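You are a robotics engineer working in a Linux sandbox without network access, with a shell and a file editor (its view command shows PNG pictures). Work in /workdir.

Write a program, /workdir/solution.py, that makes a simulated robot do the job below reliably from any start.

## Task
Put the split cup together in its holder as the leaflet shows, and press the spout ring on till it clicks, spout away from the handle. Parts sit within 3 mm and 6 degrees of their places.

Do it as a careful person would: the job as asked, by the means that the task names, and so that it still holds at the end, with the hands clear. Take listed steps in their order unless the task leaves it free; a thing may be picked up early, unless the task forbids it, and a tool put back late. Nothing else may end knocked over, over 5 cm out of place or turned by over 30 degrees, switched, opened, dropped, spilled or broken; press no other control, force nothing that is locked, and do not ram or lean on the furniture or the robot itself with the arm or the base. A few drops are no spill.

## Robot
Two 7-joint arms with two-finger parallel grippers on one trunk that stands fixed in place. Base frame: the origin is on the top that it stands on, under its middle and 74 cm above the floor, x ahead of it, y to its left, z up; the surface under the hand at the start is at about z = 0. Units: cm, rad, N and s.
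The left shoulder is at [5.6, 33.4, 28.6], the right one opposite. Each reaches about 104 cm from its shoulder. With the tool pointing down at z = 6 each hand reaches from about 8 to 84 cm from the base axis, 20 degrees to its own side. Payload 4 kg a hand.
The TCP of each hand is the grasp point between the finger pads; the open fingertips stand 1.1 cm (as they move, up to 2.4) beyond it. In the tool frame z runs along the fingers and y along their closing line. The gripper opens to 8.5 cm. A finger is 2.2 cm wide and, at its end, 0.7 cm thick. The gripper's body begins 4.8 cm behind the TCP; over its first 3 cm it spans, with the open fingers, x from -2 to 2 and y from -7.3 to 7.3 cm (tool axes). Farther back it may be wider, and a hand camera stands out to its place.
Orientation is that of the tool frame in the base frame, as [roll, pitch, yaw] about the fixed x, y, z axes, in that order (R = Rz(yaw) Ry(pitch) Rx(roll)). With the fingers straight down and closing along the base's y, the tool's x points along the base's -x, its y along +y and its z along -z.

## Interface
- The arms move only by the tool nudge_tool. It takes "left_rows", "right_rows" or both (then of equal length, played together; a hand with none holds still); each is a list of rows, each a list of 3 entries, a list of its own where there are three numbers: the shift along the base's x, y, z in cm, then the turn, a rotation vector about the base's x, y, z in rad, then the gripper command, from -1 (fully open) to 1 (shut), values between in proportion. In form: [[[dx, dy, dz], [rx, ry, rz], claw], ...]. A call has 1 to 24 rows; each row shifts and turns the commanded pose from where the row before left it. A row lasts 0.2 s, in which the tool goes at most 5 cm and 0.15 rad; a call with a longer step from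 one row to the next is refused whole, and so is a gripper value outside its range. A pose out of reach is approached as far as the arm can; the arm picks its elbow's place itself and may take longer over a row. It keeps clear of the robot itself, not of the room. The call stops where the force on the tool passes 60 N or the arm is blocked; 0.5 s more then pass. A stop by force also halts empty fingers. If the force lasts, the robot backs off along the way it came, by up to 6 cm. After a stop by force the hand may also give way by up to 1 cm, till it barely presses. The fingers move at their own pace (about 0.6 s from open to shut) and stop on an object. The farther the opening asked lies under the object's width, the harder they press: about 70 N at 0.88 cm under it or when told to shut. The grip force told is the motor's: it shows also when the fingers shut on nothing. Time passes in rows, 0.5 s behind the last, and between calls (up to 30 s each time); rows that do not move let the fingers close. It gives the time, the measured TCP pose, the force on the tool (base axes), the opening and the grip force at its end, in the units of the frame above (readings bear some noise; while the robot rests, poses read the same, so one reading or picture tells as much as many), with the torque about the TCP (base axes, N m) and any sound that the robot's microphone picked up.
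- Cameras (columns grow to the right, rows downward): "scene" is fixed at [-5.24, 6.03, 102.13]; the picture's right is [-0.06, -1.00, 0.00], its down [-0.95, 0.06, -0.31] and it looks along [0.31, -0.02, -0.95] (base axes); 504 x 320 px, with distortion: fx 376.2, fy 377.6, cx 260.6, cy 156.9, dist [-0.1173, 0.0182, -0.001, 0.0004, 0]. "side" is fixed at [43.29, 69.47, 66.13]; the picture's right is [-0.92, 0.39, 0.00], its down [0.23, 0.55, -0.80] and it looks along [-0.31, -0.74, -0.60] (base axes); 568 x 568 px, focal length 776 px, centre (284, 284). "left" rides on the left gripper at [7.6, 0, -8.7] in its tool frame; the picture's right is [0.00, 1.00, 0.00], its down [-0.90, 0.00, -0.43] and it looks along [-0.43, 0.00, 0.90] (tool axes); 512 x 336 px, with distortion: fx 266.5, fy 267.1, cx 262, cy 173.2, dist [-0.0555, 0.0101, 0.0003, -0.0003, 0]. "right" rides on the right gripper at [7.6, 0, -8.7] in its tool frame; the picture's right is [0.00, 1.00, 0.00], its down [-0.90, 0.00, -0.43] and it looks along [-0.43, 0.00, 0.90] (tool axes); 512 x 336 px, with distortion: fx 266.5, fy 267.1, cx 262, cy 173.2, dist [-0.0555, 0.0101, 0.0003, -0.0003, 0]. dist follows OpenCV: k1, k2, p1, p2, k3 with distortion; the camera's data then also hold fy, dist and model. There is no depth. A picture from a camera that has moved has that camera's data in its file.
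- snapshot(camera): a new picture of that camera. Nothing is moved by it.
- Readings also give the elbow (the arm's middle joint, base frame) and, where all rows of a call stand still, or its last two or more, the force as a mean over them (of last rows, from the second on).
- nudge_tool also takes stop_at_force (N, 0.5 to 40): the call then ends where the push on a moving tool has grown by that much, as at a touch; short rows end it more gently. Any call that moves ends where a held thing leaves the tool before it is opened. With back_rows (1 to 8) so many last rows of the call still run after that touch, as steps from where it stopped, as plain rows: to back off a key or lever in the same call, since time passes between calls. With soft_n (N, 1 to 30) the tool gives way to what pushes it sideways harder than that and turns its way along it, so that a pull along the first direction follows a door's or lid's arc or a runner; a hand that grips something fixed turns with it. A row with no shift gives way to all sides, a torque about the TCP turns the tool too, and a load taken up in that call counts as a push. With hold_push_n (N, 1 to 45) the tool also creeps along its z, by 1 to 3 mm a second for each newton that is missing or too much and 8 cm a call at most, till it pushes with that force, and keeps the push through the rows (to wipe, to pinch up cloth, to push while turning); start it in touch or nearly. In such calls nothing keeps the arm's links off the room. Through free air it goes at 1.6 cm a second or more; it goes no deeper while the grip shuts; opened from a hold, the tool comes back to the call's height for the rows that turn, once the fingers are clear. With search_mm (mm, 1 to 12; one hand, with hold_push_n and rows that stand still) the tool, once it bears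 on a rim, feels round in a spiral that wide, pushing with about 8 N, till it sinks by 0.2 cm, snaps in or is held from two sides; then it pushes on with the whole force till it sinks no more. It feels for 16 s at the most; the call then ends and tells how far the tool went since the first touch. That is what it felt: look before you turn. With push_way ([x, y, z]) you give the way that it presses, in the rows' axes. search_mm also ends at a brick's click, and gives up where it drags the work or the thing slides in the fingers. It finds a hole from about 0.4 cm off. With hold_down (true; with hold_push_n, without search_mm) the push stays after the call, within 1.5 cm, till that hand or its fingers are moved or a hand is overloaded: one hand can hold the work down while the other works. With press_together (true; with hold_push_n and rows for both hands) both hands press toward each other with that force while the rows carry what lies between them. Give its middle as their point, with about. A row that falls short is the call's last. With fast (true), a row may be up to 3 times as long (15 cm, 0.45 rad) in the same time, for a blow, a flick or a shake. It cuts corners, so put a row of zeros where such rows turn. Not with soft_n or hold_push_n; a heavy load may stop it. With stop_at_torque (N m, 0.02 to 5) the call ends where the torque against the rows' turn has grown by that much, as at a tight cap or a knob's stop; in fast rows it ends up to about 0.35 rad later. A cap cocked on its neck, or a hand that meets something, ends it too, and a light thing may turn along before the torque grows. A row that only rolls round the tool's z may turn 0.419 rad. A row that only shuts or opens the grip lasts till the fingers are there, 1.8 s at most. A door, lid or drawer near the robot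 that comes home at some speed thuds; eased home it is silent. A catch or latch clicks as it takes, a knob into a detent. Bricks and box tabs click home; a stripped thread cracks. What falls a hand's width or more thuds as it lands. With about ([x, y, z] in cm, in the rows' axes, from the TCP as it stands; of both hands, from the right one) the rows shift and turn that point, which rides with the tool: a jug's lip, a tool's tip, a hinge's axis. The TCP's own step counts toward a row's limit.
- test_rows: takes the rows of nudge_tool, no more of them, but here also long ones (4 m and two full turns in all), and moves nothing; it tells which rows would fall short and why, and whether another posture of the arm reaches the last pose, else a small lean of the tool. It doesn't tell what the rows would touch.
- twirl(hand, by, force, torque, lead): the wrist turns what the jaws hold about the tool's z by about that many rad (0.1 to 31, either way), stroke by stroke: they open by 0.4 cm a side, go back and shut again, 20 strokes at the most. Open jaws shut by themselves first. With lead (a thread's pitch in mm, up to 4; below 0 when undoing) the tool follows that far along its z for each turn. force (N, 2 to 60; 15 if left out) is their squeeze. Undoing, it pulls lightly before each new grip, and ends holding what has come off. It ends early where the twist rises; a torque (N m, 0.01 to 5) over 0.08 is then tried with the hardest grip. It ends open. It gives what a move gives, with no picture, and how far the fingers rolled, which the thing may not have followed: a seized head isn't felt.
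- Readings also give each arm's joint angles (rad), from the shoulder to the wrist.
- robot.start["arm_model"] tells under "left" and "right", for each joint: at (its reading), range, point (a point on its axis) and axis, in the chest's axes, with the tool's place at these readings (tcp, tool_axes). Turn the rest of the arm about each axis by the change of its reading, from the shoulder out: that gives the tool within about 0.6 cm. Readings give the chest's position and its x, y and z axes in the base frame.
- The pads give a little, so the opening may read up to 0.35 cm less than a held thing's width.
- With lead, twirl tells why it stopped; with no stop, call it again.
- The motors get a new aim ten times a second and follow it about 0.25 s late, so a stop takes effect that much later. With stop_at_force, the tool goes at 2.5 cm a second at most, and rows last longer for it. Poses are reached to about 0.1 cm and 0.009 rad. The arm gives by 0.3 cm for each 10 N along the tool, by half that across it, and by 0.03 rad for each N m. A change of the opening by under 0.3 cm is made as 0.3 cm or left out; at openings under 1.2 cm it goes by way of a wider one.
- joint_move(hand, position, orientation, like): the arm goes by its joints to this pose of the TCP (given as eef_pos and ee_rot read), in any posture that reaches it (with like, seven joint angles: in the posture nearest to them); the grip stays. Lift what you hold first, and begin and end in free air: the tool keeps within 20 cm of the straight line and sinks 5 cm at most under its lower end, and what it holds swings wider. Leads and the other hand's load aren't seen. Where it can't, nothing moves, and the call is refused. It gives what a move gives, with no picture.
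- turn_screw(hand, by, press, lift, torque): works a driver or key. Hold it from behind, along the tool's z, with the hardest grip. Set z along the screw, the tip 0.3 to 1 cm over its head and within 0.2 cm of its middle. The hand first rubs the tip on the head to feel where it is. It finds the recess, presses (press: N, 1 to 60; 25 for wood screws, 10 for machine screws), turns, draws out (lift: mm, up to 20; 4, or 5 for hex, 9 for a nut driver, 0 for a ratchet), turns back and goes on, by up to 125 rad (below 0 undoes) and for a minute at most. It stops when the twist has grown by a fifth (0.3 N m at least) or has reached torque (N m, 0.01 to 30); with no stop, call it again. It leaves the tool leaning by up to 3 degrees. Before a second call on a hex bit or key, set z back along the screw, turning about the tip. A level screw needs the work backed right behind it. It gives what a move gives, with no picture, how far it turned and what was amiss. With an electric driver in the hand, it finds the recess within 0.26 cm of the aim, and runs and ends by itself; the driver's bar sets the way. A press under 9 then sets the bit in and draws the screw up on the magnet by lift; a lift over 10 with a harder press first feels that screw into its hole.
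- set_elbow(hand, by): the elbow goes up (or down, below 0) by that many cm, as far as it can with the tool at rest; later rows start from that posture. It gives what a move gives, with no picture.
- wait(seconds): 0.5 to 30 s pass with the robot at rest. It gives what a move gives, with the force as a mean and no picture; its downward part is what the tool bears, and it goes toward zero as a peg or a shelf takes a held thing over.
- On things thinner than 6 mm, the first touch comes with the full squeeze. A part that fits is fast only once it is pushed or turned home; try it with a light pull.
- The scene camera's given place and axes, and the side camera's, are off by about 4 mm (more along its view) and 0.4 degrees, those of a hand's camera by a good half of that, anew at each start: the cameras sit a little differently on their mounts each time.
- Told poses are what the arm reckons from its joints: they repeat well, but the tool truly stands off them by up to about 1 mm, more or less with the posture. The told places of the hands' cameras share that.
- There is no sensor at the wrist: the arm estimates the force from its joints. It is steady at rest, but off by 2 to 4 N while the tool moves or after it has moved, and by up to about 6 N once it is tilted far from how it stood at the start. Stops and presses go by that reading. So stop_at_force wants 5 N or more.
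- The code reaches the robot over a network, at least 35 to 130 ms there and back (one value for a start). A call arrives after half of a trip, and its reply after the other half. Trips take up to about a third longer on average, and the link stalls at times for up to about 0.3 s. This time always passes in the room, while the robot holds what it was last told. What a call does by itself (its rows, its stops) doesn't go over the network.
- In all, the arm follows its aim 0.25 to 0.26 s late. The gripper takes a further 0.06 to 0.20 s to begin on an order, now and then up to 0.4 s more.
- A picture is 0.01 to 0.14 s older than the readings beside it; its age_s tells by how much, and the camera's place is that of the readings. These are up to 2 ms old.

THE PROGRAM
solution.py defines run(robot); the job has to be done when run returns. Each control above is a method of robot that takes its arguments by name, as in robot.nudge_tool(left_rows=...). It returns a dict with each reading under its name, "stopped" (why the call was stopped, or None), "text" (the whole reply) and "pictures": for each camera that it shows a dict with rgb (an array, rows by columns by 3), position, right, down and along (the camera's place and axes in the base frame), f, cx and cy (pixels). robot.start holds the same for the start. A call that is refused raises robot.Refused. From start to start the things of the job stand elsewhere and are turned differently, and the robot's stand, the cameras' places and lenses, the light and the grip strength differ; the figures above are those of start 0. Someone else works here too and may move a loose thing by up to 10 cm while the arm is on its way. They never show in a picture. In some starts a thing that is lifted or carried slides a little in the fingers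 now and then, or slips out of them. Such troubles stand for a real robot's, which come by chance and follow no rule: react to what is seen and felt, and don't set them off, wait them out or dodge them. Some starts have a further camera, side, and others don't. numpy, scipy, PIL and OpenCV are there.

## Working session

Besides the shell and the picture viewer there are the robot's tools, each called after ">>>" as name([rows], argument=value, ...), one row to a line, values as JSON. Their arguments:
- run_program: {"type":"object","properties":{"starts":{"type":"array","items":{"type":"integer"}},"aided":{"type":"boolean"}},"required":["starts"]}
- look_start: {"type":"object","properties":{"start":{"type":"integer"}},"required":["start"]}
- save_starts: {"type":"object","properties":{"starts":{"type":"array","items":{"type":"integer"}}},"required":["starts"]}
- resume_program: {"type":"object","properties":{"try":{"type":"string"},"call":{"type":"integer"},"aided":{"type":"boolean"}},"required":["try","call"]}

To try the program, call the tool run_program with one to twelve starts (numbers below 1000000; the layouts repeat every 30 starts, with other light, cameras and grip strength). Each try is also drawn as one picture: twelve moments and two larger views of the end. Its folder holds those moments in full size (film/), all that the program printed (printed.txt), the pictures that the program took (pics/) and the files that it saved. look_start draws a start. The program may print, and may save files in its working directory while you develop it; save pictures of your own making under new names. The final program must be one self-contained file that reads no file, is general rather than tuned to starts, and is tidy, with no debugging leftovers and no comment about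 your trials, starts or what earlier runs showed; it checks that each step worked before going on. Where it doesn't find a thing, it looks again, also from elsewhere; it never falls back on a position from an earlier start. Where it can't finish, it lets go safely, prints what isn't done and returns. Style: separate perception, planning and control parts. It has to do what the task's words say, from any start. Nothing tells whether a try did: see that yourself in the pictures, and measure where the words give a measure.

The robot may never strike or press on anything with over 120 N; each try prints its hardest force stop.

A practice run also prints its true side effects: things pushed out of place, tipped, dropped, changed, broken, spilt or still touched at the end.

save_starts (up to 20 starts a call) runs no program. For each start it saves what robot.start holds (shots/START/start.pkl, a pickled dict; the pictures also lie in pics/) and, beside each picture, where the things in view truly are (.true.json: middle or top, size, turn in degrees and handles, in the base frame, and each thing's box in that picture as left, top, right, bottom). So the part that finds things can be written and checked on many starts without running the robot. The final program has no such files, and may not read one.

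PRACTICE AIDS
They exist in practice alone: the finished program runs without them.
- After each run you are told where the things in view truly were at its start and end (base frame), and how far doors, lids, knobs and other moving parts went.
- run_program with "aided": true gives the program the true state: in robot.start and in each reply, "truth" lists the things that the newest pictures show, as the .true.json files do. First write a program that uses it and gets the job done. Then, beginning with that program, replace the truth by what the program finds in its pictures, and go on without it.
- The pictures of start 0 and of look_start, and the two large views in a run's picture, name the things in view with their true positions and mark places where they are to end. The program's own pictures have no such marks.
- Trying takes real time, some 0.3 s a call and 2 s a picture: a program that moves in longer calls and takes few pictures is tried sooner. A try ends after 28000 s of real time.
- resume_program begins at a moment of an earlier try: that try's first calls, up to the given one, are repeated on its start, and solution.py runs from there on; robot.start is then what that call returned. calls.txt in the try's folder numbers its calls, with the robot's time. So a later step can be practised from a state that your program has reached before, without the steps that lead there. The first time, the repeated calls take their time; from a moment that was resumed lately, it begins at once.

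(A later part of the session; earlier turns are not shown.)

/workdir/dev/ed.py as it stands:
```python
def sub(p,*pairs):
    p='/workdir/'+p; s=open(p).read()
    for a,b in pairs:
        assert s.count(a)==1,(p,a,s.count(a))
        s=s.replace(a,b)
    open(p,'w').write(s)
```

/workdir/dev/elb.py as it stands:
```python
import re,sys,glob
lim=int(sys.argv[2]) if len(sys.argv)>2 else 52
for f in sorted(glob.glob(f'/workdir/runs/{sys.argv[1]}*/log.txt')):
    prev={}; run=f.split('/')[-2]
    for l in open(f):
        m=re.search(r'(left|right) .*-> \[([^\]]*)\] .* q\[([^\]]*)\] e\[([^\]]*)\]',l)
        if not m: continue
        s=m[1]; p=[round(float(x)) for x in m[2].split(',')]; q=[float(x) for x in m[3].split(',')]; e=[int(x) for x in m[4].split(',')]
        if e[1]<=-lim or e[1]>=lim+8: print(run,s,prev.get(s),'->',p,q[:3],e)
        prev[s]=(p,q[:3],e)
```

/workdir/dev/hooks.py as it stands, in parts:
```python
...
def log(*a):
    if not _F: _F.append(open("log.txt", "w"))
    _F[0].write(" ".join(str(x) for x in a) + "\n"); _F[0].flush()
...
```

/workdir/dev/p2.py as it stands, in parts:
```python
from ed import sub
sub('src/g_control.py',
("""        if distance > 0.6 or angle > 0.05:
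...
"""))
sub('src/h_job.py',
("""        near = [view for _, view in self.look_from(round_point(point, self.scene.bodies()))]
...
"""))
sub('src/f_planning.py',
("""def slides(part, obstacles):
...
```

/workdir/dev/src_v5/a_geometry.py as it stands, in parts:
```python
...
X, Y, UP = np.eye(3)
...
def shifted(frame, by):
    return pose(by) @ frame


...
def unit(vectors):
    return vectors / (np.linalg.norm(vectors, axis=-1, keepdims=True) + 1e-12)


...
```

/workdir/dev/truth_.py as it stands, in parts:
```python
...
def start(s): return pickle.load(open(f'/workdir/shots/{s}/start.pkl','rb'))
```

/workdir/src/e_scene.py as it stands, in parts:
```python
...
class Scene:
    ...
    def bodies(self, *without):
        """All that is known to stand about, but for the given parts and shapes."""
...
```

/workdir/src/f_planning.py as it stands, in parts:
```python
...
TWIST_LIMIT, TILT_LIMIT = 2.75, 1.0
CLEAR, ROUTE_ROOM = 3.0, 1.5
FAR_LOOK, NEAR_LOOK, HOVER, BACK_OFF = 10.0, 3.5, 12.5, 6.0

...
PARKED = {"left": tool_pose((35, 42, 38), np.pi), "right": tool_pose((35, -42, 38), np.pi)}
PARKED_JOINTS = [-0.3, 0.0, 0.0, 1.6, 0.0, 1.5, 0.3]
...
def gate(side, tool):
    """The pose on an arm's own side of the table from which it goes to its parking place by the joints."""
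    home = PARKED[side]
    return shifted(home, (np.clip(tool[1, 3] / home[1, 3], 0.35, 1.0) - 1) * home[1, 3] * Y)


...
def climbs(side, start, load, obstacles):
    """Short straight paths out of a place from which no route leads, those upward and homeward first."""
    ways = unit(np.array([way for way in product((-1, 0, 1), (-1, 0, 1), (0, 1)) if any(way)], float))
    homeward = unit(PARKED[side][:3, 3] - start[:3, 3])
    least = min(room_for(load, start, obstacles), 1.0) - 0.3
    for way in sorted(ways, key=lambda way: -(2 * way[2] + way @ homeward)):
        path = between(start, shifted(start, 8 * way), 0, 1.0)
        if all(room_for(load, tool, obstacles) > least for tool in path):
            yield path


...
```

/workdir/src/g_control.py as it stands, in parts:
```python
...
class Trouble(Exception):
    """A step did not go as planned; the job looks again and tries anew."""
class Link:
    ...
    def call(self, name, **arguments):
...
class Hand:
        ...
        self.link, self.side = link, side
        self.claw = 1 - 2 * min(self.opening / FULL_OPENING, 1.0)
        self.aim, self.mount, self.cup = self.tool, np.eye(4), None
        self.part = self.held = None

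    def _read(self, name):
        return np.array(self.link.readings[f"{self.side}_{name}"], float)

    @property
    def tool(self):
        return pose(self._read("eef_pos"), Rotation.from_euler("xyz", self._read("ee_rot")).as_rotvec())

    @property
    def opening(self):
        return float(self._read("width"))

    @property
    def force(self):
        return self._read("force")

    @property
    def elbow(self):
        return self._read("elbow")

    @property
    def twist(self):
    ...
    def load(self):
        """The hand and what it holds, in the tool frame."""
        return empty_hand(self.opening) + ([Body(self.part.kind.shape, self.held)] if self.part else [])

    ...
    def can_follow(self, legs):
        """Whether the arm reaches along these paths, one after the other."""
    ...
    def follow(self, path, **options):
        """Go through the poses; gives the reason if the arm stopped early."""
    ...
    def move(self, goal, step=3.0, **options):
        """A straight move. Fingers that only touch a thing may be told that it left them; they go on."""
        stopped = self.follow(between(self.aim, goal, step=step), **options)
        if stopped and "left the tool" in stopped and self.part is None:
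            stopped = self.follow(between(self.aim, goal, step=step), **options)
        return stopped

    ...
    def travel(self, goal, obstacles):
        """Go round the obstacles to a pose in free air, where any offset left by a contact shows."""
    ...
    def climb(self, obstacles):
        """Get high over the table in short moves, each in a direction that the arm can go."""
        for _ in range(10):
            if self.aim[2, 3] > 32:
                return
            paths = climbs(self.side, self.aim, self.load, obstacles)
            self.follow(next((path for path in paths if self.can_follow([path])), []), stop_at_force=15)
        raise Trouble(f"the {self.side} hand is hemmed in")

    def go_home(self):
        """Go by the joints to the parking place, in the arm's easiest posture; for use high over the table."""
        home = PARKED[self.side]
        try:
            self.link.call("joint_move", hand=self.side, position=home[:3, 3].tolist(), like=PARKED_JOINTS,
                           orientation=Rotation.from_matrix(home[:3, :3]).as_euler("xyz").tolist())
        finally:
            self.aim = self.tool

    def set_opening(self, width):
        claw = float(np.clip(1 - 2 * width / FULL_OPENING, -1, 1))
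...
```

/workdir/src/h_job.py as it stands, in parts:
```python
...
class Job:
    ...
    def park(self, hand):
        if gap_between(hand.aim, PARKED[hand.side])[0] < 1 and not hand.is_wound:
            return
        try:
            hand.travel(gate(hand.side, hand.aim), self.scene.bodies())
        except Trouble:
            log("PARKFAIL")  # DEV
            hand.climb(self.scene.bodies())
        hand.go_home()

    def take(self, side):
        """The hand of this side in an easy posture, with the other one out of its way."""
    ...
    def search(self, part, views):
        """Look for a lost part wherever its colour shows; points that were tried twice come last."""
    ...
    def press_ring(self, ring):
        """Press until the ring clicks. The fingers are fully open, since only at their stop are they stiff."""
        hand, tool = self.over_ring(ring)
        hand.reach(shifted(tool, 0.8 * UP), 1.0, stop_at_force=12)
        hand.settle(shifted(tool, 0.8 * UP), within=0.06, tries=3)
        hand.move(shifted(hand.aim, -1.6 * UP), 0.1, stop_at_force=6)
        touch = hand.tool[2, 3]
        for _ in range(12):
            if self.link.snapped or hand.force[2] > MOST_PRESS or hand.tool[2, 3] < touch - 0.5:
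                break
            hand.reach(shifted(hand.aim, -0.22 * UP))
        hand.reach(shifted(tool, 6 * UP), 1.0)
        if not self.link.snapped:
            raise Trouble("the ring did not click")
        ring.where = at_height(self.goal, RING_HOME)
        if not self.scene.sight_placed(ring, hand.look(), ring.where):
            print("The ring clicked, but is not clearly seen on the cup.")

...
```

```bash
cd /workdir; f(){ sed -n "$2p" runs/$1/log.txt | sed -E -e 's/ F\[[^]]*\] T\[[^]]*\] w[0-9.]+//' -e 's/ g-?[0-9.]+ //' | cut -c1-200; echo; }; f 030_start140 52,64; f 030_start140 218,239; f 030_start140 358,371; f 030_start230 296,317; python3 dev/elb.py 030 54 | cut -c1-200
```

```text
   #68 t111.2 left n18 d[ 3.62 63.63  4.69] -> [48.44, 23.37, 19.33] [3.136, -0.48, -0.01] q[0.3, 0.2, 0.0, 2.2, 0.4, 0.3, -0.7] e[14, 31, 70] 
   #69 t113.4 left n3 d[ 1.36 12.14  0.  ] -> [49.96, 35.52, 19.37] [3.14, -0.716, -0.255] q[-1.1, 0.4, -0.9, 2.4, 0.5, -0.1, 0.0] e[12, 46, 68] 
   #70 t115.2 left SETELBOW -> [49.94, 35.52, 19.36] [3.14, -0.716, -0.253] q[-0.9, 0.3, -0.8, 2.4, 1.0, -0.1, -0.5] e[13, 44, 69] ['left hand out of reach, approached as far as the arm can: row 1']
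   #71 t116.1 left n1 d[-0.45  3.77  0.  ] -> [49.47, 39.25, 19.34] [3.136, -0.794, -0.328] q[-1.2, 0.4, -0.9, 2.4, 1.3, -0.2, -0.5] e[11, 50, 67] 
   #72 t117.9 left SETELBOW -> [49.48, 39.24, 19.34] [3.136, -0.794, -0.328] q[-0.9, 0.3, -0.4, 2.4, 1.4, -0.4, -0.6] e[14, 44, 68] ['left hand out of reach, approached as far as the arm can: row 1']
   #74 t119.2 left n2 d[0.   0.   7.42] -> [49.46, 39.32, 26.81] [3.14, -0.792, -0.328] q[-0.9, 0.1, -0.3, 2.2, 1.9, -0.6, -1.3] e[8, 37, 70] 
   #75 t120.9 left n5 d[-3.59  0.   11.13] -> [45.8, 39.28, 37.89] [3.14, -0.597, -0.25] q[-1.0, -0.1, -0.4, 1.9, 2.6, -1.0, -2.2] e[2, 29, 70] 
   #76 t123.2 left n6 d[-10.78   0.     0.  ] -> [35.06, 39.3, 37.96] [-3.14, 0.004, -0.005] q[-1.7, -0.1, -1.4, 1.6, 3.1, -1.5, -2.8] e[6, 28, 70] 
TROUBLE joint_move was refused: it found no way there; nothing moved
   #78 t124.3 left n2 d[-0.06  0.    0.04] -> [35.04, 39.29, 37.96] [-3.138, 0.002, -0.005] q[-1.8, -0.1, -1.4, 1.6, 3.0, -1.5, -2.7] e[6, 27, 70] 
TROUBLE joint_move was refused: it found no way there; nothing moved
   #80 t125.5 left n2 d[-0.04  0.    0.04] -> [34.99, 39.2, 37.97] [3.138, -0.005, 0.004] q[-1.8, -0.2, -1.3, 1.6, 3.0, -1.5, -2.6] e[7, 25, 70] 
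   #81 t138.8 left JOINTMOVE -> [35.0, 41.97, 38.0] [-3.141, 0.003, -0.002] q[-0.4, -0.0, -0.1, 1.6, 0.0, 1.5, 0.3] e[5, 33, 71] []

   #302 t489.3 right n2 d[-0.15 -1.43  0.  ] -> [51.9, -46.27, 18.53] [-3.136, -0.796, -0.189] q[-0.1, 0.3, 0.4, 2.4, -2.5, 0.4, 2.6] e[19, -34, 69] 
   #303 t490.7 right n3 d[-1.44 -1.46  0.  ] -> [50.57, -47.7, 18.63] [-3.138, -0.796, -0.548] q[0.6, 0.4, 0.9, 2.4, -3.0, 0.3, 2.6] e[20, -25, 67] 
   #304 t491.7 right n1 d[-1.39 -0.46  0.  ] -> [49.1, -48.16, 18.58] [-3.135, -0.801, -0.67] q[0.7, 0.5, 1.1, 2.4, -3.1, 0.3, 2.5] e[20, -21, 66] 
   #306 t494.3 right n7 d[ 0.    0.   19.49] -> [49.19, -48.11, 38.07] [-3.141, -0.6, -0.669] q[2.1, 0.1, 2.3, 1.8, -2.9, -0.8, 2.6] e[6, -29, 70] 
   #307 t499.1 right n21 d[-4.85  2.09  0.  ] -> [44.38, -46.06, 38.05] [-3.14, 0.002, -2.589] q[2.2, -0.3, 2.3, 1.4, -3.0, -1.6, 0.7] e[13, -41, 69] 
   #308 t504.5 right n24 d[-7.76  3.34  0.  ] -> [36.69, -42.68, 38.05] [-3.136, 0.005, 0.632] q[1.3, -0.1, 1.5, 1.6, -3.1, -1.5, -2.3] e[6, -36, 71] 
   #309 t506.3 right n6 d[-1.62  0.7   0.  ] -> [35.05, -41.98, 38.07] [-3.138, 0.002, -0.003] q[1.0, -0.1, 1.1, 1.7, -3.0, -1.5, -3.0] e[4, -38, 70] 
TROUBLE joint_move was refused: it found no way there; nothing moved
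   #311 t511.9 right n24 d[-0.02  0.    0.  ] -> [35.05, -42.04, 38.06] [-3.142, 0.005, 3.082] q[1.7, -0.7, 1.0, 1.7, -2.5, -1.8, -0.7] e[11, -60, 60] 
   #312 t517.2 right n24 d[-0.02  0.    0.  ] -> [35.04, -42.03, 38.03] [-3.14, 0.005, -0.127] q[1.7, -0.7, 1.0, 1.7, -2.5, -1.9, 2.4] e[12, -61, 60] 
   #313 t518.2 right n2 d[-0.    0.   -0.07] -> [35.03, -42.0, 38.04] [-3.138, 0.005, 0.002] q[1.8, -0.8, 1.0, 1.7, -2.5, -1.9, 2.4] e[13, -61, 59] 
   #314 t520.2 right SETELBOW -> [35.06, -42.01, 38.01] [-3.14, 0.005, 0.0] q[1.4, -0.3, 1.2, 1.7, -2.8, -1.6, 3.0] e[4, -46, 68] ['right hand out of reach, approached as far as the arm can: row 1']
TROUBLE joint_move was refused: it found no way there; nothing moved
   #316 t521.2 right n1 d[-0.06  0.01  0.  ] -> [35.04, -41.96, 37.99] [3.14, -0.004, 0.002] q[1.4, -0.4, 1.2, 1.7, -2.8, -1.6, 3.0] e[4, -47, 68] 
   #317 t522.2 right SETELBOW -> [35.04, -41.97, 38.0] [3.14, -0.004, 0.002] q[1.3, -0.3, 1.2, 1.7, -2.8, -1.6, 3.0] e[4, -46, 69] ['right hand out of reach, approached as far as the arm can: row 1']
TROUBLE joint_move was refused: it found no way there; nothing moved
   #319 t523.1 right n1 d[-0.04  0.    0.  ] -> [34.99, -41.93, 38.0] [-3.14, 0.003, 0.002] q[1.4, -0.3, 1.2, 1.7, -2.8, -1.6, 3.0] e[4, -46, 68] 
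   #320 t524.0 right SETELBOW -> [34.98, -41.96, 38.0] [-3.14, 0.003, 0.002] q[1.4, -0.3, 1.2, 1.7, -2.8, -1.6, 3.0] e[4, -46, 68] ['right hand out of reach, approached as far as the arm can: row 1']
TROUBLE joint_move was refused: it found no way there; nothing moved
   #322 t525.0 right n1 d[0.02 0.   0.  ] -> [34.95, -42.01, 37.99] [3.14, -0.003, 0.0] q[1.4, -0.4, 1.2, 1.7, -2.8, -1.6, 3.0] e[4, -47, 68] 
   #323 t526.0 right SETELBOW -> [34.98, -42.0, 37.99] [3.14, -0.003, 0.0] q[1.3, -0.3, 1.2, 1.7, -2.8, -1.6, 3.0] e[4, -46, 68] ['right hand out of reach, approached as far as the arm can: row 1']
   #324 t543.6 right JOINTMOVE -> [35.05, -41.98, 38.03] [3.14, 0.0, 0.005] q[-0.2, -0.0, 0.1, 1.7, 0.0, 1.5, 0.3] e[5, -33, 71] []

   #500 t872.5 right n10 d[-7.35  0.92  0.  ] -> [38.23, -25.8, 18.87] [3.138, -0.438, 2.382] q[-0.3, 0.4, -0.3, 1.8, 3.0, -1.2, -0.7] e[23, -38, 67] 
   #501 t873.5 right n2 d[-1.47  0.18  0.  ] -> [36.73, -25.57, 18.8] [-3.142, -0.404, 2.637] q[-0.2, 0.4, -0.3, 1.8, 3.0, -1.2, -0.6] e[23, -37, 67] 
   #503 t879.0 right n24 d[-11.47  20.63   1.26] -> [25.17, -4.92, 20.08] [3.137, -0.002, -0.712] q[1.4, 0.2, 0.5, 2.0, 3.0, -0.9, 1.6] e[8, -24, 70] 
   #505 t885.6 right n24 d[  2.32 -17.52   0.  ] -> [27.59, -22.43, 20.03] [-3.142, 0.204, 2.48] q[2.0, 0.7, 2.1, 2.3, 2.6, -1.1, -0.3] e[-5, -7, 60] 
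   #506 t888.8 right n13 d[ 1.25 -9.49  0.  ] -> [28.94, -31.98, 20.07] [-3.141, 0.319, 0.801] q[1.2, 1.1, 2.0, 2.1, 2.5, -1.5, -1.3] e[19, 2, 48] 
   #507 t891.6 right n11 d[ 0.87 -6.57 -6.11] -> [29.82, -38.55, 13.93] [-3.14, 0.396, -0.349] q[0.6, 1.2, 1.8, 2.1, 2.4, -1.7, -2.0] e[39, -11, 44] 
   #509 t894.6 right n12 d[ 5.19  0.   24.05] -> [35.02, -38.54, 38.09] [3.14, 0.002, 0.002] q[1.1, 0.6, 2.1, 1.7, 2.6, -1.8, -2.1] e[19, -12, 63] 
TROUBLE joint_move was refused: it found no way there; nothing moved
   #511 t895.8 right n2 d[-0.02  0.   -0.09] -> [35.05, -38.53, 37.94] [3.14, -0.005, 0.0] q[1.1, 0.6, 2.1, 1.7, 2.6, -1.8, -2.1] e[19, -12, 63] 
TROUBLE joint_move was refused: it found no way there; nothing moved
   #513 t896.9 right n2 d[-0.05  0.    0.06] -> [34.98, -38.5, 38.0] [-3.138, 0.003, -0.002] q[1.1, 0.6, 2.1, 1.7, 2.6, -1.8, -2.1] e[19, -12, 63] 
TROUBLE joint_move was refused: it found no way there; nothing moved
   #515 t897.8 right n1 d[0.02 0.   0.  ] -> [34.98, -38.5, 38.01] [-3.141, -0.005, -0.002] q[1.1, 0.6, 2.1, 1.7, 2.6, -1.8, -2.1] e[19, -12, 63] 
   #516 t918.2 right JOINTMOVE -> [35.03, -42.01, 38.05] [3.141, -0.002, -0.002] q[-0.4, -0.0, -0.1, 1.6, -0.0, 1.5, 0.3] e[5, -33, 71] []

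   #434 t819.2 right n2 d[-1.53 -0.38 -0.32] -> [28.81, -37.49, 17.62] [-3.14, -0.037, 2.06] q[-1.1, 0.1, -0.9, 2.3, -3.1, -0.8, -1.0] e[7, -37, 70] 
   #435 t820.6 right n3 d[-2.3  -0.57 -0.47] -> [26.5, -38.13, 17.14] [-3.14, 0.023, 1.682] q[-1.6, 0.0, -1.4, 2.4, -3.1, -0.8, -1.3] e[5, -34, 71] 
   #436 t822.0 right n3 d[-2.3  -0.57 -0.47] -> [24.18, -38.64, 16.65] [-3.138, 0.091, 1.307] q[-2.0, 0.1, -1.9, 2.4, -2.9, -0.8, -1.8] e[4, -35, 71] 
   #437 t823.1 right n3 d[-1.73 -0.64 -0.47] -> [22.46, -39.28, 16.23] [3.138, 0.154, 0.937] q[-2.1, 0.0, -1.9, 2.4, -2.9, -0.8, -2.2] e[5, -32, 71] 
   #438 t824.3 right n3 d[-2.15 -0.62 -0.47] -> [20.33, -39.87, 15.72] [3.139, 0.213, 0.565] q[-2.2, -0.1, -1.8, 2.4, -3.1, -0.8, -2.3] e[8, -28, 70] 
   #439 t825.6 right n4 d[-3.36 -0.79 -0.63] -> [16.94, -40.66, 15.03] [-3.14, 0.298, 0.066] q[-2.8, -0.1, -2.3, 2.4, -3.1, -0.9, -2.6] e[11, -29, 70] 
   #440 t826.8 right n4 d[-3.39 -0.68 -0.63] -> [15.11, -41.0, 14.91] [3.131, 0.335, -0.183] q[-3.1, -0.1, -2.4, 2.4, -3.1, -0.9, -2.7] e[12, -31, 70] ['right hand out of reach, approached as far as t
TROUBLE the right hand did not arrive: out of reach
   #442 t828.2 right n4 d[ 0.    0.   15.39] -> [15.11, -41.05, 30.35] [3.131, 0.33, -0.181] q[-2.7, 0.3, -2.4, 2.1, -2.9, -1.6, -3.1] e[-4, -35, 69] 
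   #443 t831.0 right n7 d[19.89  0.    7.7 ] -> [34.99, -41.04, 38.01] [3.141, 0.002, 0.002] q[-1.8, 0.1, -1.6, 1.6, -3.1, -1.5, -2.9] e[4, -35, 71] 
TROUBLE joint_move was refused: it found no way there; nothing moved
   #445 t836.7 right n24 d[0. 0. 0.] -> [34.98, -41.04, 38.0] [3.14, 0.003, 3.072] q[-1.3, 0.7, -2.1, 1.6, -2.5, -1.8, -0.7] e[11, -60, 61] 
   #446 t842.0 right n24 d[0. 0. 0.] -> [35.01, -41.0, 38.02] [-3.138, 0.003, -0.129] q[-1.3, 0.7, -2.1, 1.6, -2.5, -1.8, 2.3] e[12, -60, 60] 
   #447 t842.8 right n1 d[0. 0. 0.] -> [35.01, -41.0, 38.03] [-3.136, 0.004, -0.008] q[-1.3, 0.8, -2.1, 1.6, -2.5, -1.9, 2.4] e[13, -61, 59] 
   #448 t845.0 right SETELBOW -> [34.99, -41.03, 38.06] [-3.138, 0.005, -0.008] q[-1.6, 0.3, -1.7, 1.6, -2.9, -1.6, 3.1] e[4, -44, 69] ['right hand out of reach, approached as far as the arm can: row 
TROUBLE joint_move was refused: it found no way there; nothing moved
   #450 t846.0 right n2 d[ 0.01  0.   -0.06] -> [34.99, -41.02, 37.96] [-3.138, -0.002, 0.0] q[-1.6, 0.3, -1.8, 1.6, -2.8, -1.6, 3.0] e[4, -46, 69] 
   #451 t847.0 right SETELBOW -> [35.0, -41.02, 37.96] [-3.138, -0.004, 0.0] q[-1.7, 0.3, -1.7, 1.6, -2.8, -1.6, 3.0] e[4, -45, 69] ['right hand out of reach, approached as far as the arm can: row 1']
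TROUBLE joint_move was refused: it found no way there; nothing moved
   #453 t848.0 right n2 d[0.   0.   0.04] -> [35.01, -41.03, 37.96] [3.136, -0.002, 0.002] q[-1.6, 0.3, -1.8, 1.6, -2.8, -1.6, 3.0] e[4, -46, 68] 
   #454 t849.0 right SETELBOW -> [35.02, -41.03, 37.97] [3.136, -0.002, 0.0] q[-1.7, 0.3, -1.7, 1.6, -2.8, -1.6, 3.0] e[4, -44, 69] ['right hand out of reach, approached as far as the arm can: row 1']
   #455 t860.6 right JOINTMOVE -> [34.96, -41.91, 38.03] [3.138, -0.002, 0.003] q[-0.4, -0.0, -0.1, 1.6, 0.0, 1.5, 0.3] e[5, -33, 71] []

030_start140 right ([53, -39, 22], [-0.9, 0.4, -0.5], [16, -46, 67]) -> [54, -42, 19] [-1.1, 0.6, -0.7] [15, -55, 64]
030_start140 right ([35, -42, 38], [1.0, -0.1, 1.1], [4, -38, 70]) -> [35, -42, 38] [1.7, -0.7, 1.0] [11, -60, 60]
030_start140 right ([35, -42, 38], [1.7, -0.7, 1.0], [11, -60, 60]) -> [35, -42, 38] [1.7, -0.7, 1.0] [12, -61, 60]
030_start140 right ([35, -42, 38], [1.7, -0.7, 1.0], [12, -61, 60]) -> [35, -42, 38] [1.8, -0.8, 1.0] [13, -61, 59]
030_start200 right ([25, -49, 34], [0.4, -0.2, 0.5], [-3, -38, 69]) -> [34, -42, 38] [1.4, -0.5, 1.1] [4, -54, 65]
030_start200 right ([47, -40, 23], [1.8, -0.1, 2.3], [9, -37, 70]) -> [52, -42, 20] [1.6, -0.6, 2.0] [9, -56, 64]
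030_start200 right ([17, -47, 38], [0.5, -0.3, 0.3], [-5, -40, 69]) -> [30, -43, 38] [1.2, -0.6, 0.8] [-3, -54, 64]
030_start230 right ([16, -11, 18], [-0.1, 1.5, -1.9], [48, -37, 31]) -> [22, -12, 38] [-0.6, 1.0, -2.2] [33, -54, 54]
030_start230 right ([35, -41, 38], [-1.8, 0.1, -1.6], [4, -35, 71]) -> [35, -41, 38] [-1.3, 0.7, -2.1] [11, -60, 61]
030_start230 right ([35, -41, 38], [-1.3, 0.7, -2.1], [11, -60, 61]) -> [35, -41, 38] [-1.3, 0.7, -2.1] [12, -60, 60]
030_start230 right ([35, -41, 38], [-1.3, 0.7, -2.1], [12, -60, 60]) -> [35, -41, 38] [-1.3, 0.8, -2.1] [13, -61, 59]
```

```bash
cd /workdir; cat > dev/flip.py <<'E'
import re,sys,glob
for f in sorted(glob.glob(f'/workdir/runs/{sys.argv[1]}*/log.txt')):
    run=f.split('/')[-2]; low=[]; ref=0
    for l in open(f):
        ref+='joint_move was refused' in l
        m=re.search(r'(left|right) .*-> \[([^\]]*)\] \[([^\]]*)\].* q\[([^\]]*)\]',l)
        if not m: continue
        q=[float(x) for x in m[4].split(',')]
        if q[5]<0.45 or abs(q[4])>1.9: low.append((q[5],q[4],m[1],m[2],m[3]))
    if low or ref: print(run,len(low),ref,min(low) if low else '')
E
python3 dev/flip.py 0 | cut -c1-160; ls runs | wc -l; python3 - <<'E'
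import pickle
s=pickle.load(open(sorted(__import__('glob').glob('/workdir/shots/*/start.pkl'))[0],'rb'))
for j in s['arm_model']['right']['joints'] if 'joints' in s['arm_model']['right'] else [s['arm_model']['right']]: print(j)
print(s['arm_model']['right'].keys())
E
```

```text
018_start59 1 0 (0.3, 0.0, 'right', '36.14, 23.13, 16.72', '3.138, -0.798, 0.442')
018_start60 2 0 (0.4, -0.6, 'left', '40.76, 15.31, 18.44', '3.14, -0.398, -0.688')
019_start59 1 0 (0.3, 0.8, 'right', '36.01, 23.12, 16.79', '3.14, -0.805, 0.447')
019_start60 1 0 (0.4, -0.3, 'left', '40.75, 15.35, 18.39', '3.14, -0.394, -0.693')
020_start50 1 0 (-0.2, -0.5, 'right', '32.46, 17.0, 16.98', '-3.133, -0.801, 0.752')
020_start56 3 0 (-0.1, -0.2, 'right', '10.25, 17.45, 17.61', '-3.141, -0.801, 1.946')
021_start62 6 0 (0.3, 0.1, 'right', '38.0, -28.42, 4.38', '3.131, -0.407, 1.571')
021_start64 3 0 (0.3, 0.3, 'right', '34.63, -33.44, 3.61', '-3.14, 0.0, 0.033')
021_start71 2 0 (0.4, 0.4, 'right', '30.44, -8.42, 3.65', '-3.138, 0.0, 2.684')
021_start72 11 0 (0.3, -0.6, 'left', '29.99, -8.25, 7.47', '-3.14, 0.37, 1.573')
021_start73 4 0 (0.4, 0.1, 'right', '12.92, 0.79, 4.45', '-3.14, 0.004, -0.011')
021_start77 2 0 (0.4, 0.1, 'right', '39.14, -35.11, 3.65', '-3.14, 0.003, 1.723')
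021_start88 2 0 (0.4, 0.6, 'left', '20.01, -8.05, 7.28', '3.14, -0.189, -1.565')
021_start89 2 0 (0.4, 0.3, 'right', '41.81, -25.93, 3.7', '3.142, 0.003, 0.044')
025_start109 2 0 (0.4, -0.3, 'right', '38.65, -22.7, 3.78', '3.141, 0.0, 1.815')
025_start93 2 0 (0.4, 0.5, 'left', '28.91, 11.12, 4.28', '3.135, -0.004, -1.843')
025_start97 2 0 (0.3, -0.1, 'right', '31.81, -13.8, 4.42', '-3.136, 0.0, -1.037')
027_start111 5 0 (0.3, 0.4, 'right', '33.32, -39.62, 3.73', '3.14, 0.002, 0.532')
027_start114 1 0 (0.4, 0.1, 'right', '33.4, -25.0, 7.08', '3.138, 0.002, -1.642')
027_start122 6 0 (0.3, 0.2, 'right', '35.45, -29.68, 4.27', '-3.14, 0.002, -0.009')
027_start126 3 0 (0.2, 0.1, 'right', '33.9, -30.67, 3.65', '-3.14, -0.004, 1.237')
027_start132 10 0 (0.2, -0.8, 'left', '30.0, -7.84, 7.53', '3.14, 0.417, 1.578')
028_start143 3 0 (0.3, 0.5, 'right', '33.51, -24.26, 3.53', '-3.14, -0.002, 0.949')
028_start146 20 0 (0.2, 0.3, 'right', '43.07, -44.35, 2.58', '-3.138, -0.401, 0.782')
028_start149 13 0 (-0.1, -0.3, 'left', '45.88, 28.66, 1.87', '-3.142, -0.396, -0.789')
028_start152 21 0 (-0.1, 0.0, 'right', '33.82, 33.91, 2.45', '3.141, -0.803, 1.578')
028_start155 17 0 (-0.4, 0.6, 'left', '31.89, -18.55, 3.83', '3.138, -0.768, -1.569')
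028_start158 35 0 (-0.7, 0.3, 'left', '37.31, -10.33, 10.03', '-2.955, -0.797, -1.194')
028_start161 19 0 (-0.2, -0.0, 'left', '34.13, -26.87, 2.81', '3.138, -0.799, -1.58')
028_start164 19 0 (-0.4, -0.3, 'left', '25.4, -17.17, 9.82', '3.142, -0.798, -0.787')
028_start167 12 0 (0.2, -0.3, 'right', '36.11, 1.24, 2.26', '-3.141, -0.894, 1.831')
029_start140 31 1 (-2.0, 2.1, 'right', '45.02, -27.62, 17.35', '3.136, 0.401, -1.011')
029_start170 8 0 (-0.4, 0.9, 'left', '46.99, 13.1, 21.51', '3.13, -0.799, -0.536')
030_start140 52 9 (-1.9, -2.5, 'right', '35.03, -42.0, 38.04', '-3.138, 0.005, 0.002')
030_start200 36 7 (-1.8, 2.6, 'right', '34.99, -33.95, 37.92', '3.14, -0.002, -0.002')
030_start230 34 3 (-1.9, -2.5, 'right', '35.01, -41.0, 38.03', '-3.136, 0.004, -0.008')
030_start260 20 0 (-0.5, 1.3, 'right', '39.43, -8.16, 19.87', '-3.131, -0.801, 1.051')
137
{'at': [0.47578, 0.46443, -0.21886, 1.37916, 0.09931, 1.30847, 2.44398], 'range': [[-3.05433, 3.05433], [-2.19911, 2.19911], [-3.05433, 3.05433], [0.03491, 2.53073], [-3.05433, 3.05433], [-2.04204, 2.04204], [-3.05433, 3.05433]], 'point': [[6.0, -33.0, -12.83], [6.25, -33.48, 0.0], [14.91, -29.73, 18.81], [22.89, -24.92, 37.69], [37.92, -11.47, 32.35], [45.74, -4.88, 29.61], [45.72, -4.84, 12.86]], 'axis': [[0.0, 0.0, 1.0], [-0.4581, 0.8889, 0.0], [-0.3981, -0.2052, -0.8941], [-0.6197, 0.7787, 0.0973], [-0.7398, -0.6211, 0.2589], [-0.6427, 0.7661, 0.0015], [0.0006, -0.0014, 1.0]], 'slides': [False, False, False, False, False, False, False], 'tcp': [45.71, -4.82, -1.34], 'tool_axes': [[-1.0, -0.0004, 0.0006], [-0.0004, 1.0, 0.0014], [-0.0006, 0.0014, -1.0]]}
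dict_keys(['at', 'range', 'point', 'axis', 'slides', 'tcp', 'tool_axes'])
```

```bash
cd /workdir; cp -r src dev/src_v6; cat > /tmp/p1.py <<'E'
from ed import sub
sub('src/g_control.py',
('''    @property
    def is_wound(self):
        """While the upper arm stands upright, the joints that roll it drift against each other."""
        return abs(self._read("joint angles")[2]) > 1.0
''','''    @property
    def is_flipped(self):
        """The forearm may roll over while the hand is in line with it; the last joint is then half a turn off."""
        return abs(self._read("joint angles")[4]) > 2.0

    @property
    def is_wound(self):
        """While the upper arm stands upright, the joints that roll it drift against each other."""
        return self.is_flipped or abs(self._read("joint angles")[2]) > 1.0
'''),
('''        for _ in range(10):
            if self.aim[2, 3] > 32:
                return
            paths = climbs(self.side, self.aim, self.load, obstacles)
            self.follow(next((path for path in paths if self.can_follow([path])), []), stop_at_force=15)
        raise Trouble(f"the {self.side} hand is hemmed in")
''','''        for _ in range(12):
            if self.aim[2, 3] > HIGH and self.aim[0, 3] < PARKED[self.side][0, 3] + 7:
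                break
            paths = climbs(self.side, self.aim, self.load, obstacles)
            self.follow(next((path for path in paths if self.can_follow([path])), []), stop_at_force=15)
        if self.aim[2, 3] < HIGH:
            raise Trouble(f"the {self.side} hand is hemmed in")
'''),
('''        try:
            self.link.call("joint_move", hand=self.side, position=home[:3, 3].tolist(), like=PARKED_JOINTS,
                           orientation=Rotation.from_matrix(home[:3, :3]).as_euler("xyz").tolist())
        finally:
            self.aim = self.tool
''','''        for _ in range(8):
            with suppress(Trouble):
                self.link.call("joint_move", hand=self.side, position=home[:3, 3].tolist(), like=PARKED_JOINTS,
                               orientation=Rotation.from_matrix(home[:3, :3]).as_euler("xyz").tolist())
                self.aim = self.tool
                return
            log("REFUSED")  # DEV
            self.move(shifted(self.aim, 0.3 * UP))
        raise Trouble(f"the {self.side} arm finds no way to its parking place")
'''))
sub('src/f_planning.py',
('''CLEAR, ROUTE_ROOM = 3.0, 1.5
''','''CLEAR, ROUTE_ROOM, HIGH = 3.0, 1.5, 32.0
'''),
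('''    homeward = unit(PARKED[side][:3, 3] - start[:3, 3])
''','''    wanted = unit(PARKED[side][:3, 3] - start[:3, 3]) + 2 * (start[2, 3] < HIGH) * UP
'''),
('''key=lambda way: -(2 * way[2] + way @ homeward)):''','''key=lambda way: -way @ wanted):'''))
sub('src/h_job.py',
('''        try:
            hand.travel(gate(hand.side, hand.aim), self.scene.bodies())
        except Trouble:
            log("PARKFAIL")  # DEV
            hand.climb(self.scene.bodies())
        hand.go_home()
''','''        if not hand.is_flipped:
            with suppress(Trouble):
                hand.travel(gate(hand.side, hand.aim), self.scene.bodies())
        if hand.aim[2, 3] < 37: log("PARKFAIL", hand.is_flipped)  # DEV
        hand.climb(self.scene.bodies())
        hand.go_home()
'''))
E
PYTHONPATH=dev python3 /tmp/p1.py; grep -n "HIGH" src/*.py | head -20; dev/build.sh dev/e13.py; (cd dev; timeout 560 python3 t9.py $(seq 0 29) 2>&1 | tail -40 | cut -c1-200)
```

```text
src/d_finding.py:5:TABLE_LOW, TABLE_HIGH = np.array([-3.0, -SIDE_LIMIT]), np.array([72.0, SIDE_LIMIT])
src/d_finding.py:59:    keep &= np.all((points[:, :2] > TABLE_LOW) & (points[:, :2] < TABLE_HIGH), 1)
src/d_finding.py:222:        keep = np.all((points[:, :2] > TABLE_LOW) & (points[:, :2] < TABLE_HIGH), 1)
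src/f_planning.py:10:CLEAR, ROUTE_ROOM, HIGH = 3.0, 1.5, 32.0
src/f_planning.py:200:    wanted = unit(PARKED[side][:3, 3] - start[:3, 3]) + 2 * (start[2, 3] < HIGH) * UP
src/g_control.py:168:            if self.aim[2, 3] > HIGH and self.aim[0, 3] < PARKED[self.side][0, 3] + 7:
src/g_control.py:172:        if self.aim[2, 3] < HIGH:
2168 solution.py
0 l0.0/t0.0,0.0/w2.4 r0.0/t0.0,0.0/w2.4 l0.0/t0.0,0.0/w2.4 r0.0/t0.0,0.0/w2.4 r0.1/t0.0,0.0/w2.4 r0.1/t0.0,0.0/w1.4 l0.5/t0.2,0.2/w0.4 0.3
1 l0.0/t0.0,0.0/w2.4 l0.0/t0.0,0.0/w2.4 l0.1/t0.0,0.0/w2.4 l0.3/t0.2,0.2/w2.4 l0.2/t0.2,0.2/w2.4 l2.7/t0.2,0.2/w1.4 l0.5/t0.2,0.2/w0.4 0.3
2 r0.2/t0.2,0.2/w2.4 r0.2/t0.2,0.2/w2.4 r0.7/t0.2,0.2/w2.4 r0.7/t0.4,0.4/w2.4 r1.1/t0.4,0.4/w2.4 Sr2.4/t0.4,0.4/w4.4[ 36 -30   2]>r0.0/t0.0,0.0/w1.4 l0.4/t0.0,0.0/w0.4 2.5
3 l0.0/t0.0,0.0/w2.4 l0.0/t0.0,0.0/w2.4 l0.0/t0.0,0.0/w2.4 l0.0/t0.0,0.0/w2.4 l0.0/t0.0,0.0/w2.4 l0.0/t0.0,0.0/w1.4 l0.3/t0.0,0.0/w0.4 0.2
4 r0.1/t0.0,0.0/w2.4 l0.0/t0.0,0.0/w2.4 r0.1/t0.0,0.0/w2.4 r0.2/t0.2,0.2/w2.4 r0.2/t0.2,0.2/w2.4 r2.6/t0.2,0.2/w1.4 r0.2/t0.0,0.0/w0.4 0.2
5 l0.2/t0.2,0.2/w2.4 l0.0/t0.0,0.0/w2.4 l0.2/t0.2,0.2/w2.4 r0.5/t0.2,0.2/w2.4 l0.4/t0.2,0.2/w2.4 l2.1/t0.0,0.0/w1.4 l0.4/t0.2,0.2/w0.4 0.4
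6 l0.2/t0.2,0.2/w2.4 l0.4/t0.0,0.0/w2.4 l0.6/t0.2,0.2/w2.4 l0.7/t0.4,0.4/w2.4 l1.3/t0.4,0.4/w2.4 l0.0/t0.0,0.0/w1.4 r0.4/t0.0,0.0/w0.4 0.2
7 l0.0/t0.0,0.0/w2.4 l0.0/t0.0,0.0/w2.4 l0.0/t0.0,0.0/w2.4 l0.2/t0.2,0.2/w2.4 l0.1/t0.0,0.0/w2.4 r0.0/t0.0,0.0/w1.4 r0.7/t0.2,0.2/w0.4 0.2
8 r0.0/t0.0,0.0/w2.4 r0.0/t0.0,0.0/w2.4 r0.2/t0.2,0.2/w2.4 r0.2/t0.2,0.2/w2.4 r0.2/t0.2,0.2/w2.4 l0.0/t0.0,0.0/w1.4 l0.4/t0.2,0.2/w0.4 0.2
9 l0.3/t0.2,0.2/w2.4 l0.6/t0.0,0.0/w2.4 l0.6/t0.4,0.4/w2.4 l0.9/t0.4,0.4/w2.4 l1.5/t0.6,0.6/w2.4 l0.0/t0.0,0.0/w1.4 l0.4/t0.2,0.2/w0.4 0.2
10 l0.0/t0.0,0.0/w2.4 l0.0/t0.0,0.0/w2.4 l0.0/t0.0,0.0/w2.4 r0.0/t0.0,0.0/w2.4 r0.0/t0.0,0.0/w2.4 l0.0/t0.0,0.0/w1.4 l0.2/t0.0,0.0/w0.4 0.1
11 l0.2/t0.2,0.2/w2.4 l0.0/t0.0,0.0/w2.4 l0.2/t0.2,0.2/w2.4 l0.6/t0.4,0.4/w2.4 l0.7/t0.4,0.4/w2.4 l2.2/t0.2,0.2/w1.4 r0.2/t0.0,0.0/w0.4 0.2
12 l0.2/t0.2,0.2/w2.4 l0.4/t0.0,0.0/w2.4 l0.6/t0.2,0.2/w2.4 l0.7/t0.4,0.4/w2.4 l1.3/t0.4,0.4/w2.4 l3.6/t0.2,0.2/w1.4 l0.2/t0.0,0.0/w0.4 0.2
13 l0.2/t0.2,0.2/w2.4 r0.2/t0.2,0.2/w2.4 l0.3/t0.2,0.2/w2.4 l0.6/t0.4,0.4/w2.4 r0.8/t0.4,0.4/w2.4 Sr0.0/t0.0,0.0/w4.4[ 52 -30   2]>r0.0/t0.0,0.0/w1.4 l0.2/t0.0,0.0/w0.4 2.4
14 l0.0/t0.0,0.0/w2.4 l0.0/t0.0,0.0/w2.4 l0.0/t0.0,0.0/w2.4 r0.0/t0.0,0.0/w2.4 r0.0/t0.0,0.0/w2.4 r0.0/t0.0,0.0/w1.4 l0.4/t0.2,0.2/w0.4 0.2
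15 l0.2/t0.2,0.2/w2.4 l0.5/t0.0,0.0/w2.4 l0.6/t0.4,0.4/w2.4 l0.8/t0.4,0.4/w2.4 r1.4/t0.2,0.2/w2.4 l1.0/t0.4,0.4/w1.4 r0.2/t0.0,0.0/w0.4 0.3
16 r0.0/t0.0,0.0/w2.4 r0.0/t0.0,0.0/w2.4 l0.0/t0.0,0.0/w2.4 r0.1/t0.0,0.0/w2.4 r0.2/t0.2,0.2/w2.4 l0.5/t0.0,0.0/w1.4 r0.9/t0.2,0.2/w0.4 0.2
17 l0.2/t0.2,0.2/w2.4 l0.3/t0.0,0.0/w2.4 r0.4/t0.0,0.0/w2.4 r0.5/t0.2,0.2/w2.4 l0.7/t0.4,0.4/w2.4 l0.2/t0.0,0.0/w1.4 r0.2/t0.0,0.0/w0.4 0.1
18 l0.0/t0.0,0.0/w2.4 l0.0/t0.0,0.0/w2.4 l0.0/t0.0,0.0/w2.4 l0.2/t0.2,0.2/w2.4 l0.1/t0.0,0.0/w2.4 l1.8/t0.0,0.0/w1.4 r0.3/t0.0,0.0/w0.4 0.4
19 l0.0/t0.0,0.0/w2.4 l0.0/t0.0,0.0/w2.4 l0.0/t0.0,0.0/w2.4 l0.2/t0.2,0.2/w2.4 l0.0/t0.0,0.0/w2.4 r0.0/t0.0,0.0/w1.4 r0.2/t0.0,0.0/w0.4 0.2
20 l0.2/t0.2,0.2/w2.4 l0.0/t0.0,0.0/w2.4 l0.2/t0.2,0.2/w2.4 r0.6/t0.0,0.0/w2.4 l0.7/t0.4,0.4/w2.4 r0.3/t0.0,0.0/w1.4 r0.2/t0.0,0.0/w0.4 0.2
21 l0.2/t0.2,0.2/w2.4 l0.2/t0.0,0.0/w2.4 l0.4/t0.2,0.2/w2.4 l0.6/t0.4,0.4/w2.4 l1.0/t0.4,0.4/w2.4 r0.0/t0.0,0.0/w1.4 r0.3/t0.0,0.0/w0.4 0.1
22 r0.1/t0.0,0.0/w2.4 r0.0/t0.0,0.0/w2.4 l0.0/t0.0,0.0/w2.4 r0.0/t0.0,0.0/w2.4 r0.0/t0.0,0.0/w2.4 l0.2/t0.2,0.2/w1.4 r0.2/t0.0,0.0/w0.4 0.2
23 l0.0/t0.0,0.0/w2.4 l0.0/t0.0,0.0/w2.4 l0.2/t0.2,0.2/w2.4 l0.3/t0.2,0.2/w2.4 l0.2/t0.2,0.2/w2.4 l0.2/t0.2,0.2/w1.4 r0.3/t0.0,0.0/w0.4 0.2
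24 l0.0/t0.0,0.0/w2.4 r0.0/t0.0,0.0/w2.4 l0.0/t0.0,0.0/w2.4 r0.0/t0.0,0.0/w2.4 r0.2/t0.2,0.2/w2.4 l0.0/t0.0,0.0/w1.4 r0.3/t0.0,0.0/w0.4 0.2
25 l0.0/t0.0,0.0/w2.4 l0.0/t0.0,0.0/w2.4 l0.0/t0.0,0.0/w2.4 r0.0/t0.0,0.0/w2.4 r0.1/t0.0,0.0/w2.4 l0.0/t0.0,0.0/w1.4 l0.3/t0.0,0.0/w0.4 0.2
26 r0.2/t0.2,0.2/w2.4 r0.1/t0.0,0.0/w2.4 r0.2/t0.2,0.2/w2.4 r0.5/t0.2,0.2/w2.4 r0.6/t0.4,0.4/w2.4 l0.0/t0.0,0.0/w1.4 r0.4/t0.0,0.0/w0.4 0.2
27 l0.2/t0.2,0.2/w2.4 l0.1/t0.0,0.0/w2.4 l0.3/t0.2,0.2/w2.4 l0.6/t0.4,0.4/w2.4 r0.7/t0.2,0.2/w2.4 r0.0/t0.0,0.0/w1.4 l0.9/t0.0,0.0/w0.4 0.2
28 r0.0/t0.0,0.0/w2.4 r0.0/t0.0,0.0/w2.4 r0.1/t0.0,0.0/w2.4 r0.2/t0.2,0.2/w2.4 r0.2/t0.2,0.2/w2.4 l0.6/t0.4,0.4/w1.4 r0.4/t0.2,0.2/w0.4 0.2
29 l0.0/t0.0,0.0/w2.4 r0.0/t0.0,0.0/w2.4 l0.0/t0.0,0.0/w2.4 r0.0/t0.0,0.0/w2.4 r0.0/t0.0,0.0/w2.4 r0.6/t0.4,0.4/w1.4 r0.2/t0.0,0.0/w0.4 0.2
```

>>> run_program(starts=[140,200,230], aided=true)

```text
start 140: the program ran to its end; ended at 1038 s after 565 calls; force stops 0; side effects: none; picture: runs/031_start140/film.png
truly, at the start (base frame, cm): medium divider middle [26.3, 24.0, 5.4], turned -173.0 degrees; narrow divider middle [19.9, 23.2, 5.4], turned -173.0 degrees; wide divider middle [29.4, 24.4, 5.4], turned -173.0 degrees; medium divider middle [32.6, 24.8, 5.4], turned -173.0 degrees; narrow divider middle [23.1, 23.6, 5.4], turned -173.0 degrees; cup handle middle [13.1, 10.9, 2.4], turned -58.0 degrees; spout ring middle [32.3, -5.7, 1.2], turned -96.0 degrees; cup leaflet middle [55.6, 15.2, 13.3], turned -90.0 degrees; split cup middle [25.0, 9.4, 4.6], turned -180.0 degrees; divider rack middle [26.3, 24.0, 1.3], turned -83.0 degrees
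truly, at the end (base frame, cm): medium divider middle [26.3, 24.0, 5.4], turned -173.0 degrees; narrow divider middle [19.9, 23.2, 5.4], turned -173.0 degrees; wide divider middle [29.4, 24.4, 5.4], turned -173.0 degrees; medium divider middle [32.6, 24.8, 5.4], turned -173.0 degrees; narrow divider middle [23.1, 23.6, 5.4], turned -173.0 degrees; cup handle middle [13.1, 10.9, 2.4], turned -58.0 degrees; spout ring middle [32.3, -5.7, 1.2], turned -96.0 degrees; split cup middle [25.0, 9.4, 4.6], turned -180.0 degrees; cup leaflet middle [55.6, 15.2, 13.3], turned -90.0 degrees

start 200: the program ran to its end; ended at 1115 s after 588 calls; force stops 0; side effects: none; picture: runs/031_start200/film.png
truly, at the start (base frame, cm): medium divider middle [26.3, 24.0, 5.4], turned -173.0 degrees; narrow divider middle [19.9, 23.2, 5.4], turned -173.0 degrees; wide divider middle [29.4, 24.4, 5.4], turned -173.0 degrees; medium divider middle [32.6, 24.8, 5.4], turned -173.0 degrees; narrow divider middle [23.1, 23.6, 5.4], turned -173.0 degrees; cup handle middle [13.1, 10.9, 2.4], turned -58.0 degrees; spout ring middle [32.3, -5.7, 1.2], turned -96.0 degrees; cup leaflet middle [55.6, 15.1, 13.3], turned -90.0 degrees; split cup middle [25.0, 9.4, 4.6], turned -180.0 degrees; divider rack middle [26.3, 24.0, 1.3], turned -83.0 degrees
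truly, at the end (base frame, cm): medium divider middle [26.3, 24.0, 5.4], turned -173.0 degrees; narrow divider middle [19.9, 23.2, 5.4], turned -173.0 degrees; wide divider middle [29.4, 24.4, 5.4], turned -173.0 degrees; medium divider middle [32.6, 24.8, 5.4], turned -173.0 degrees; narrow divider middle [23.1, 23.6, 5.4], turned -173.0 degrees; cup handle middle [13.1, 10.9, 2.4], turned -58.0 degrees; spout ring middle [32.3, -5.7, 1.2], turned -96.0 degrees; split cup middle [25.0, 9.4, 4.6], turned -180.0 degrees; cup leaflet middle [55.6, 15.1, 13.3], turned -90.0 degrees; divider rack middle [26.3, 24.0, 1.3], turned -83.0 degrees

start 230: the program ran to its end; ended at 1059 s after 565 calls; force stops 0; side effects: none; picture: runs/031_start230/film.png
truly, at the start (base frame, cm): medium divider middle [26.3, 24.0, 5.4], turned -173.0 degrees; narrow divider middle [19.9, 23.2, 5.4], turned -173.0 degrees; wide divider middle [29.4, 24.4, 5.4], turned -173.0 degrees; medium divider middle [32.6, 24.8, 5.4], turned -173.0 degrees; narrow divider middle [23.1, 23.6, 5.4], turned -173.0 degrees; cup handle middle [13.1, 10.9, 2.4], turned -58.0 degrees; spout ring middle [32.3, -5.7, 1.2], turned -96.0 degrees; cup leaflet middle [55.6, 15.1, 13.3], turned -90.0 degrees; split cup middle [25.0, 9.4, 4.6], turned -180.0 degrees; divider rack middle [26.3, 24.0, 1.3], turned -83.0 degrees
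truly, at the end (base frame, cm): medium divider middle [26.3, 24.0, 5.4], turned -173.0 degrees; narrow divider middle [19.9, 23.2, 5.4], turned -173.0 degrees; wide divider middle [29.4, 24.4, 5.4], turned -173.0 degrees; medium divider middle [32.6, 24.8, 5.4], turned -173.0 degrees; narrow divider middle [23.1, 23.6, 5.4], turned -173.0 degrees; cup handle middle [13.1, 10.9, 2.4], turned -58.0 degrees; spout ring middle [32.3, -5.7, 1.2], turned -96.0 degrees; divider rack middle [26.3, 24.0, 1.3], turned -83.0 degrees; cup leaflet middle [55.6, 15.1, 13.3], turned -90.0 degrees
```

```bash
cd /workdir; for r in runs/031_*; do echo $r; grep -h -E "^(TROUBLE|PARKFAIL|REFUSED)" $r/log.txt | cut -c1-120 | uniq -c; done; python3 dev/elb.py 031 54 | cut -c1-200; python3 dev/flip.py 031; cat dev/e8.py
```

```text
runs/031_start140
      1 PARKFAIL True
runs/031_start200
      2 PARKFAIL True
runs/031_start230
      1 TROUBLE the left hand has no way to [ 45.  -23.8  17.2]
031_start140 right ([26, -46, 19], [1.0, 0.2, 1.3], [13, -25, 69]) -> [31, -44, 38] [1.5, -0.7, 0.8] [4, -59, 62]
031_start200 right ([43, -18, 36], [1.9, -0.4, 0.8], [12, -47, 68]) -> [43, -26, 36] [1.8, -0.6, 0.7] [12, -56, 63]
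031_start200 right ([43, -26, 36], [1.8, -0.6, 0.7], [12, -56, 63]) -> [38, -32, 36] [1.7, -0.8, 0.4] [9, -63, 58]
031_start140 15 0 (-1.1, 2.8, 'right', '41.17, -30.4, 32.61', '-3.14, -0.407, 0.791')
031_start200 41 0 (-1.8, 2.5, 'right', '35.04, -14.71, 38.01', '3.14, -0.009, -0.014')
031_start230 9 0 (0.0, 0.2, 'right', '25.99, 5.14, 20.96', '3.131, -0.796, 1.609')

# injected slips (dev): open the fingers for a moment in mid carry
import random
_follow0, _pick0, _init0 = Hand.follow, Job.pick, Job.__init__
_D = dict(left=None)
def _init(self, robot):
    _init0(self, robot)
    rnd = _D['rnd'] = random.Random(int(robot.start['pictures']['scene']['rgb'].sum()))
    _D['steps'] = set(rnd.sample(range(5), 2)) | ({5} if rnd.random() < 0.6 else set()) | ({6} if rnd.random() < 0.3 else set())
def _pick(self, plan):
    if self.done in _D['steps']:
        _D['steps'].discard(self.done); _D['left'] = _D['rnd'].randint(10, 21)
        log("WILLDROP", _D['left'])
    _pick0(self, plan)
def _follow(self, path, **o):
    if _D['left'] is not None and self.part is not None:
        if _D['left'] < len(path):
            k = _D['left']; _D['left'] = None
            rows = self._rows(path[:k + 4])
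            for r in rows[k:]: r[2] = 1 - 2 * (self.opening + 1.0) / FULL_OPENING
            if len(rows) > 24: self.link.call("nudge_tool", **{self.side + "_rows": rows[:-24]})
            self.claw = rows[-1][2]
            self.link.call("nudge_tool", **{self.side + "_rows": rows[-24:]})
            self.aim = self.tool; self.part = None
            raise Trouble("DROPPED")
        _D['left'] -= len(path)
    return _follow0(self, path, **o)
Hand.follow, Job.pick, Job.__init__ = _follow, _pick, _init
```

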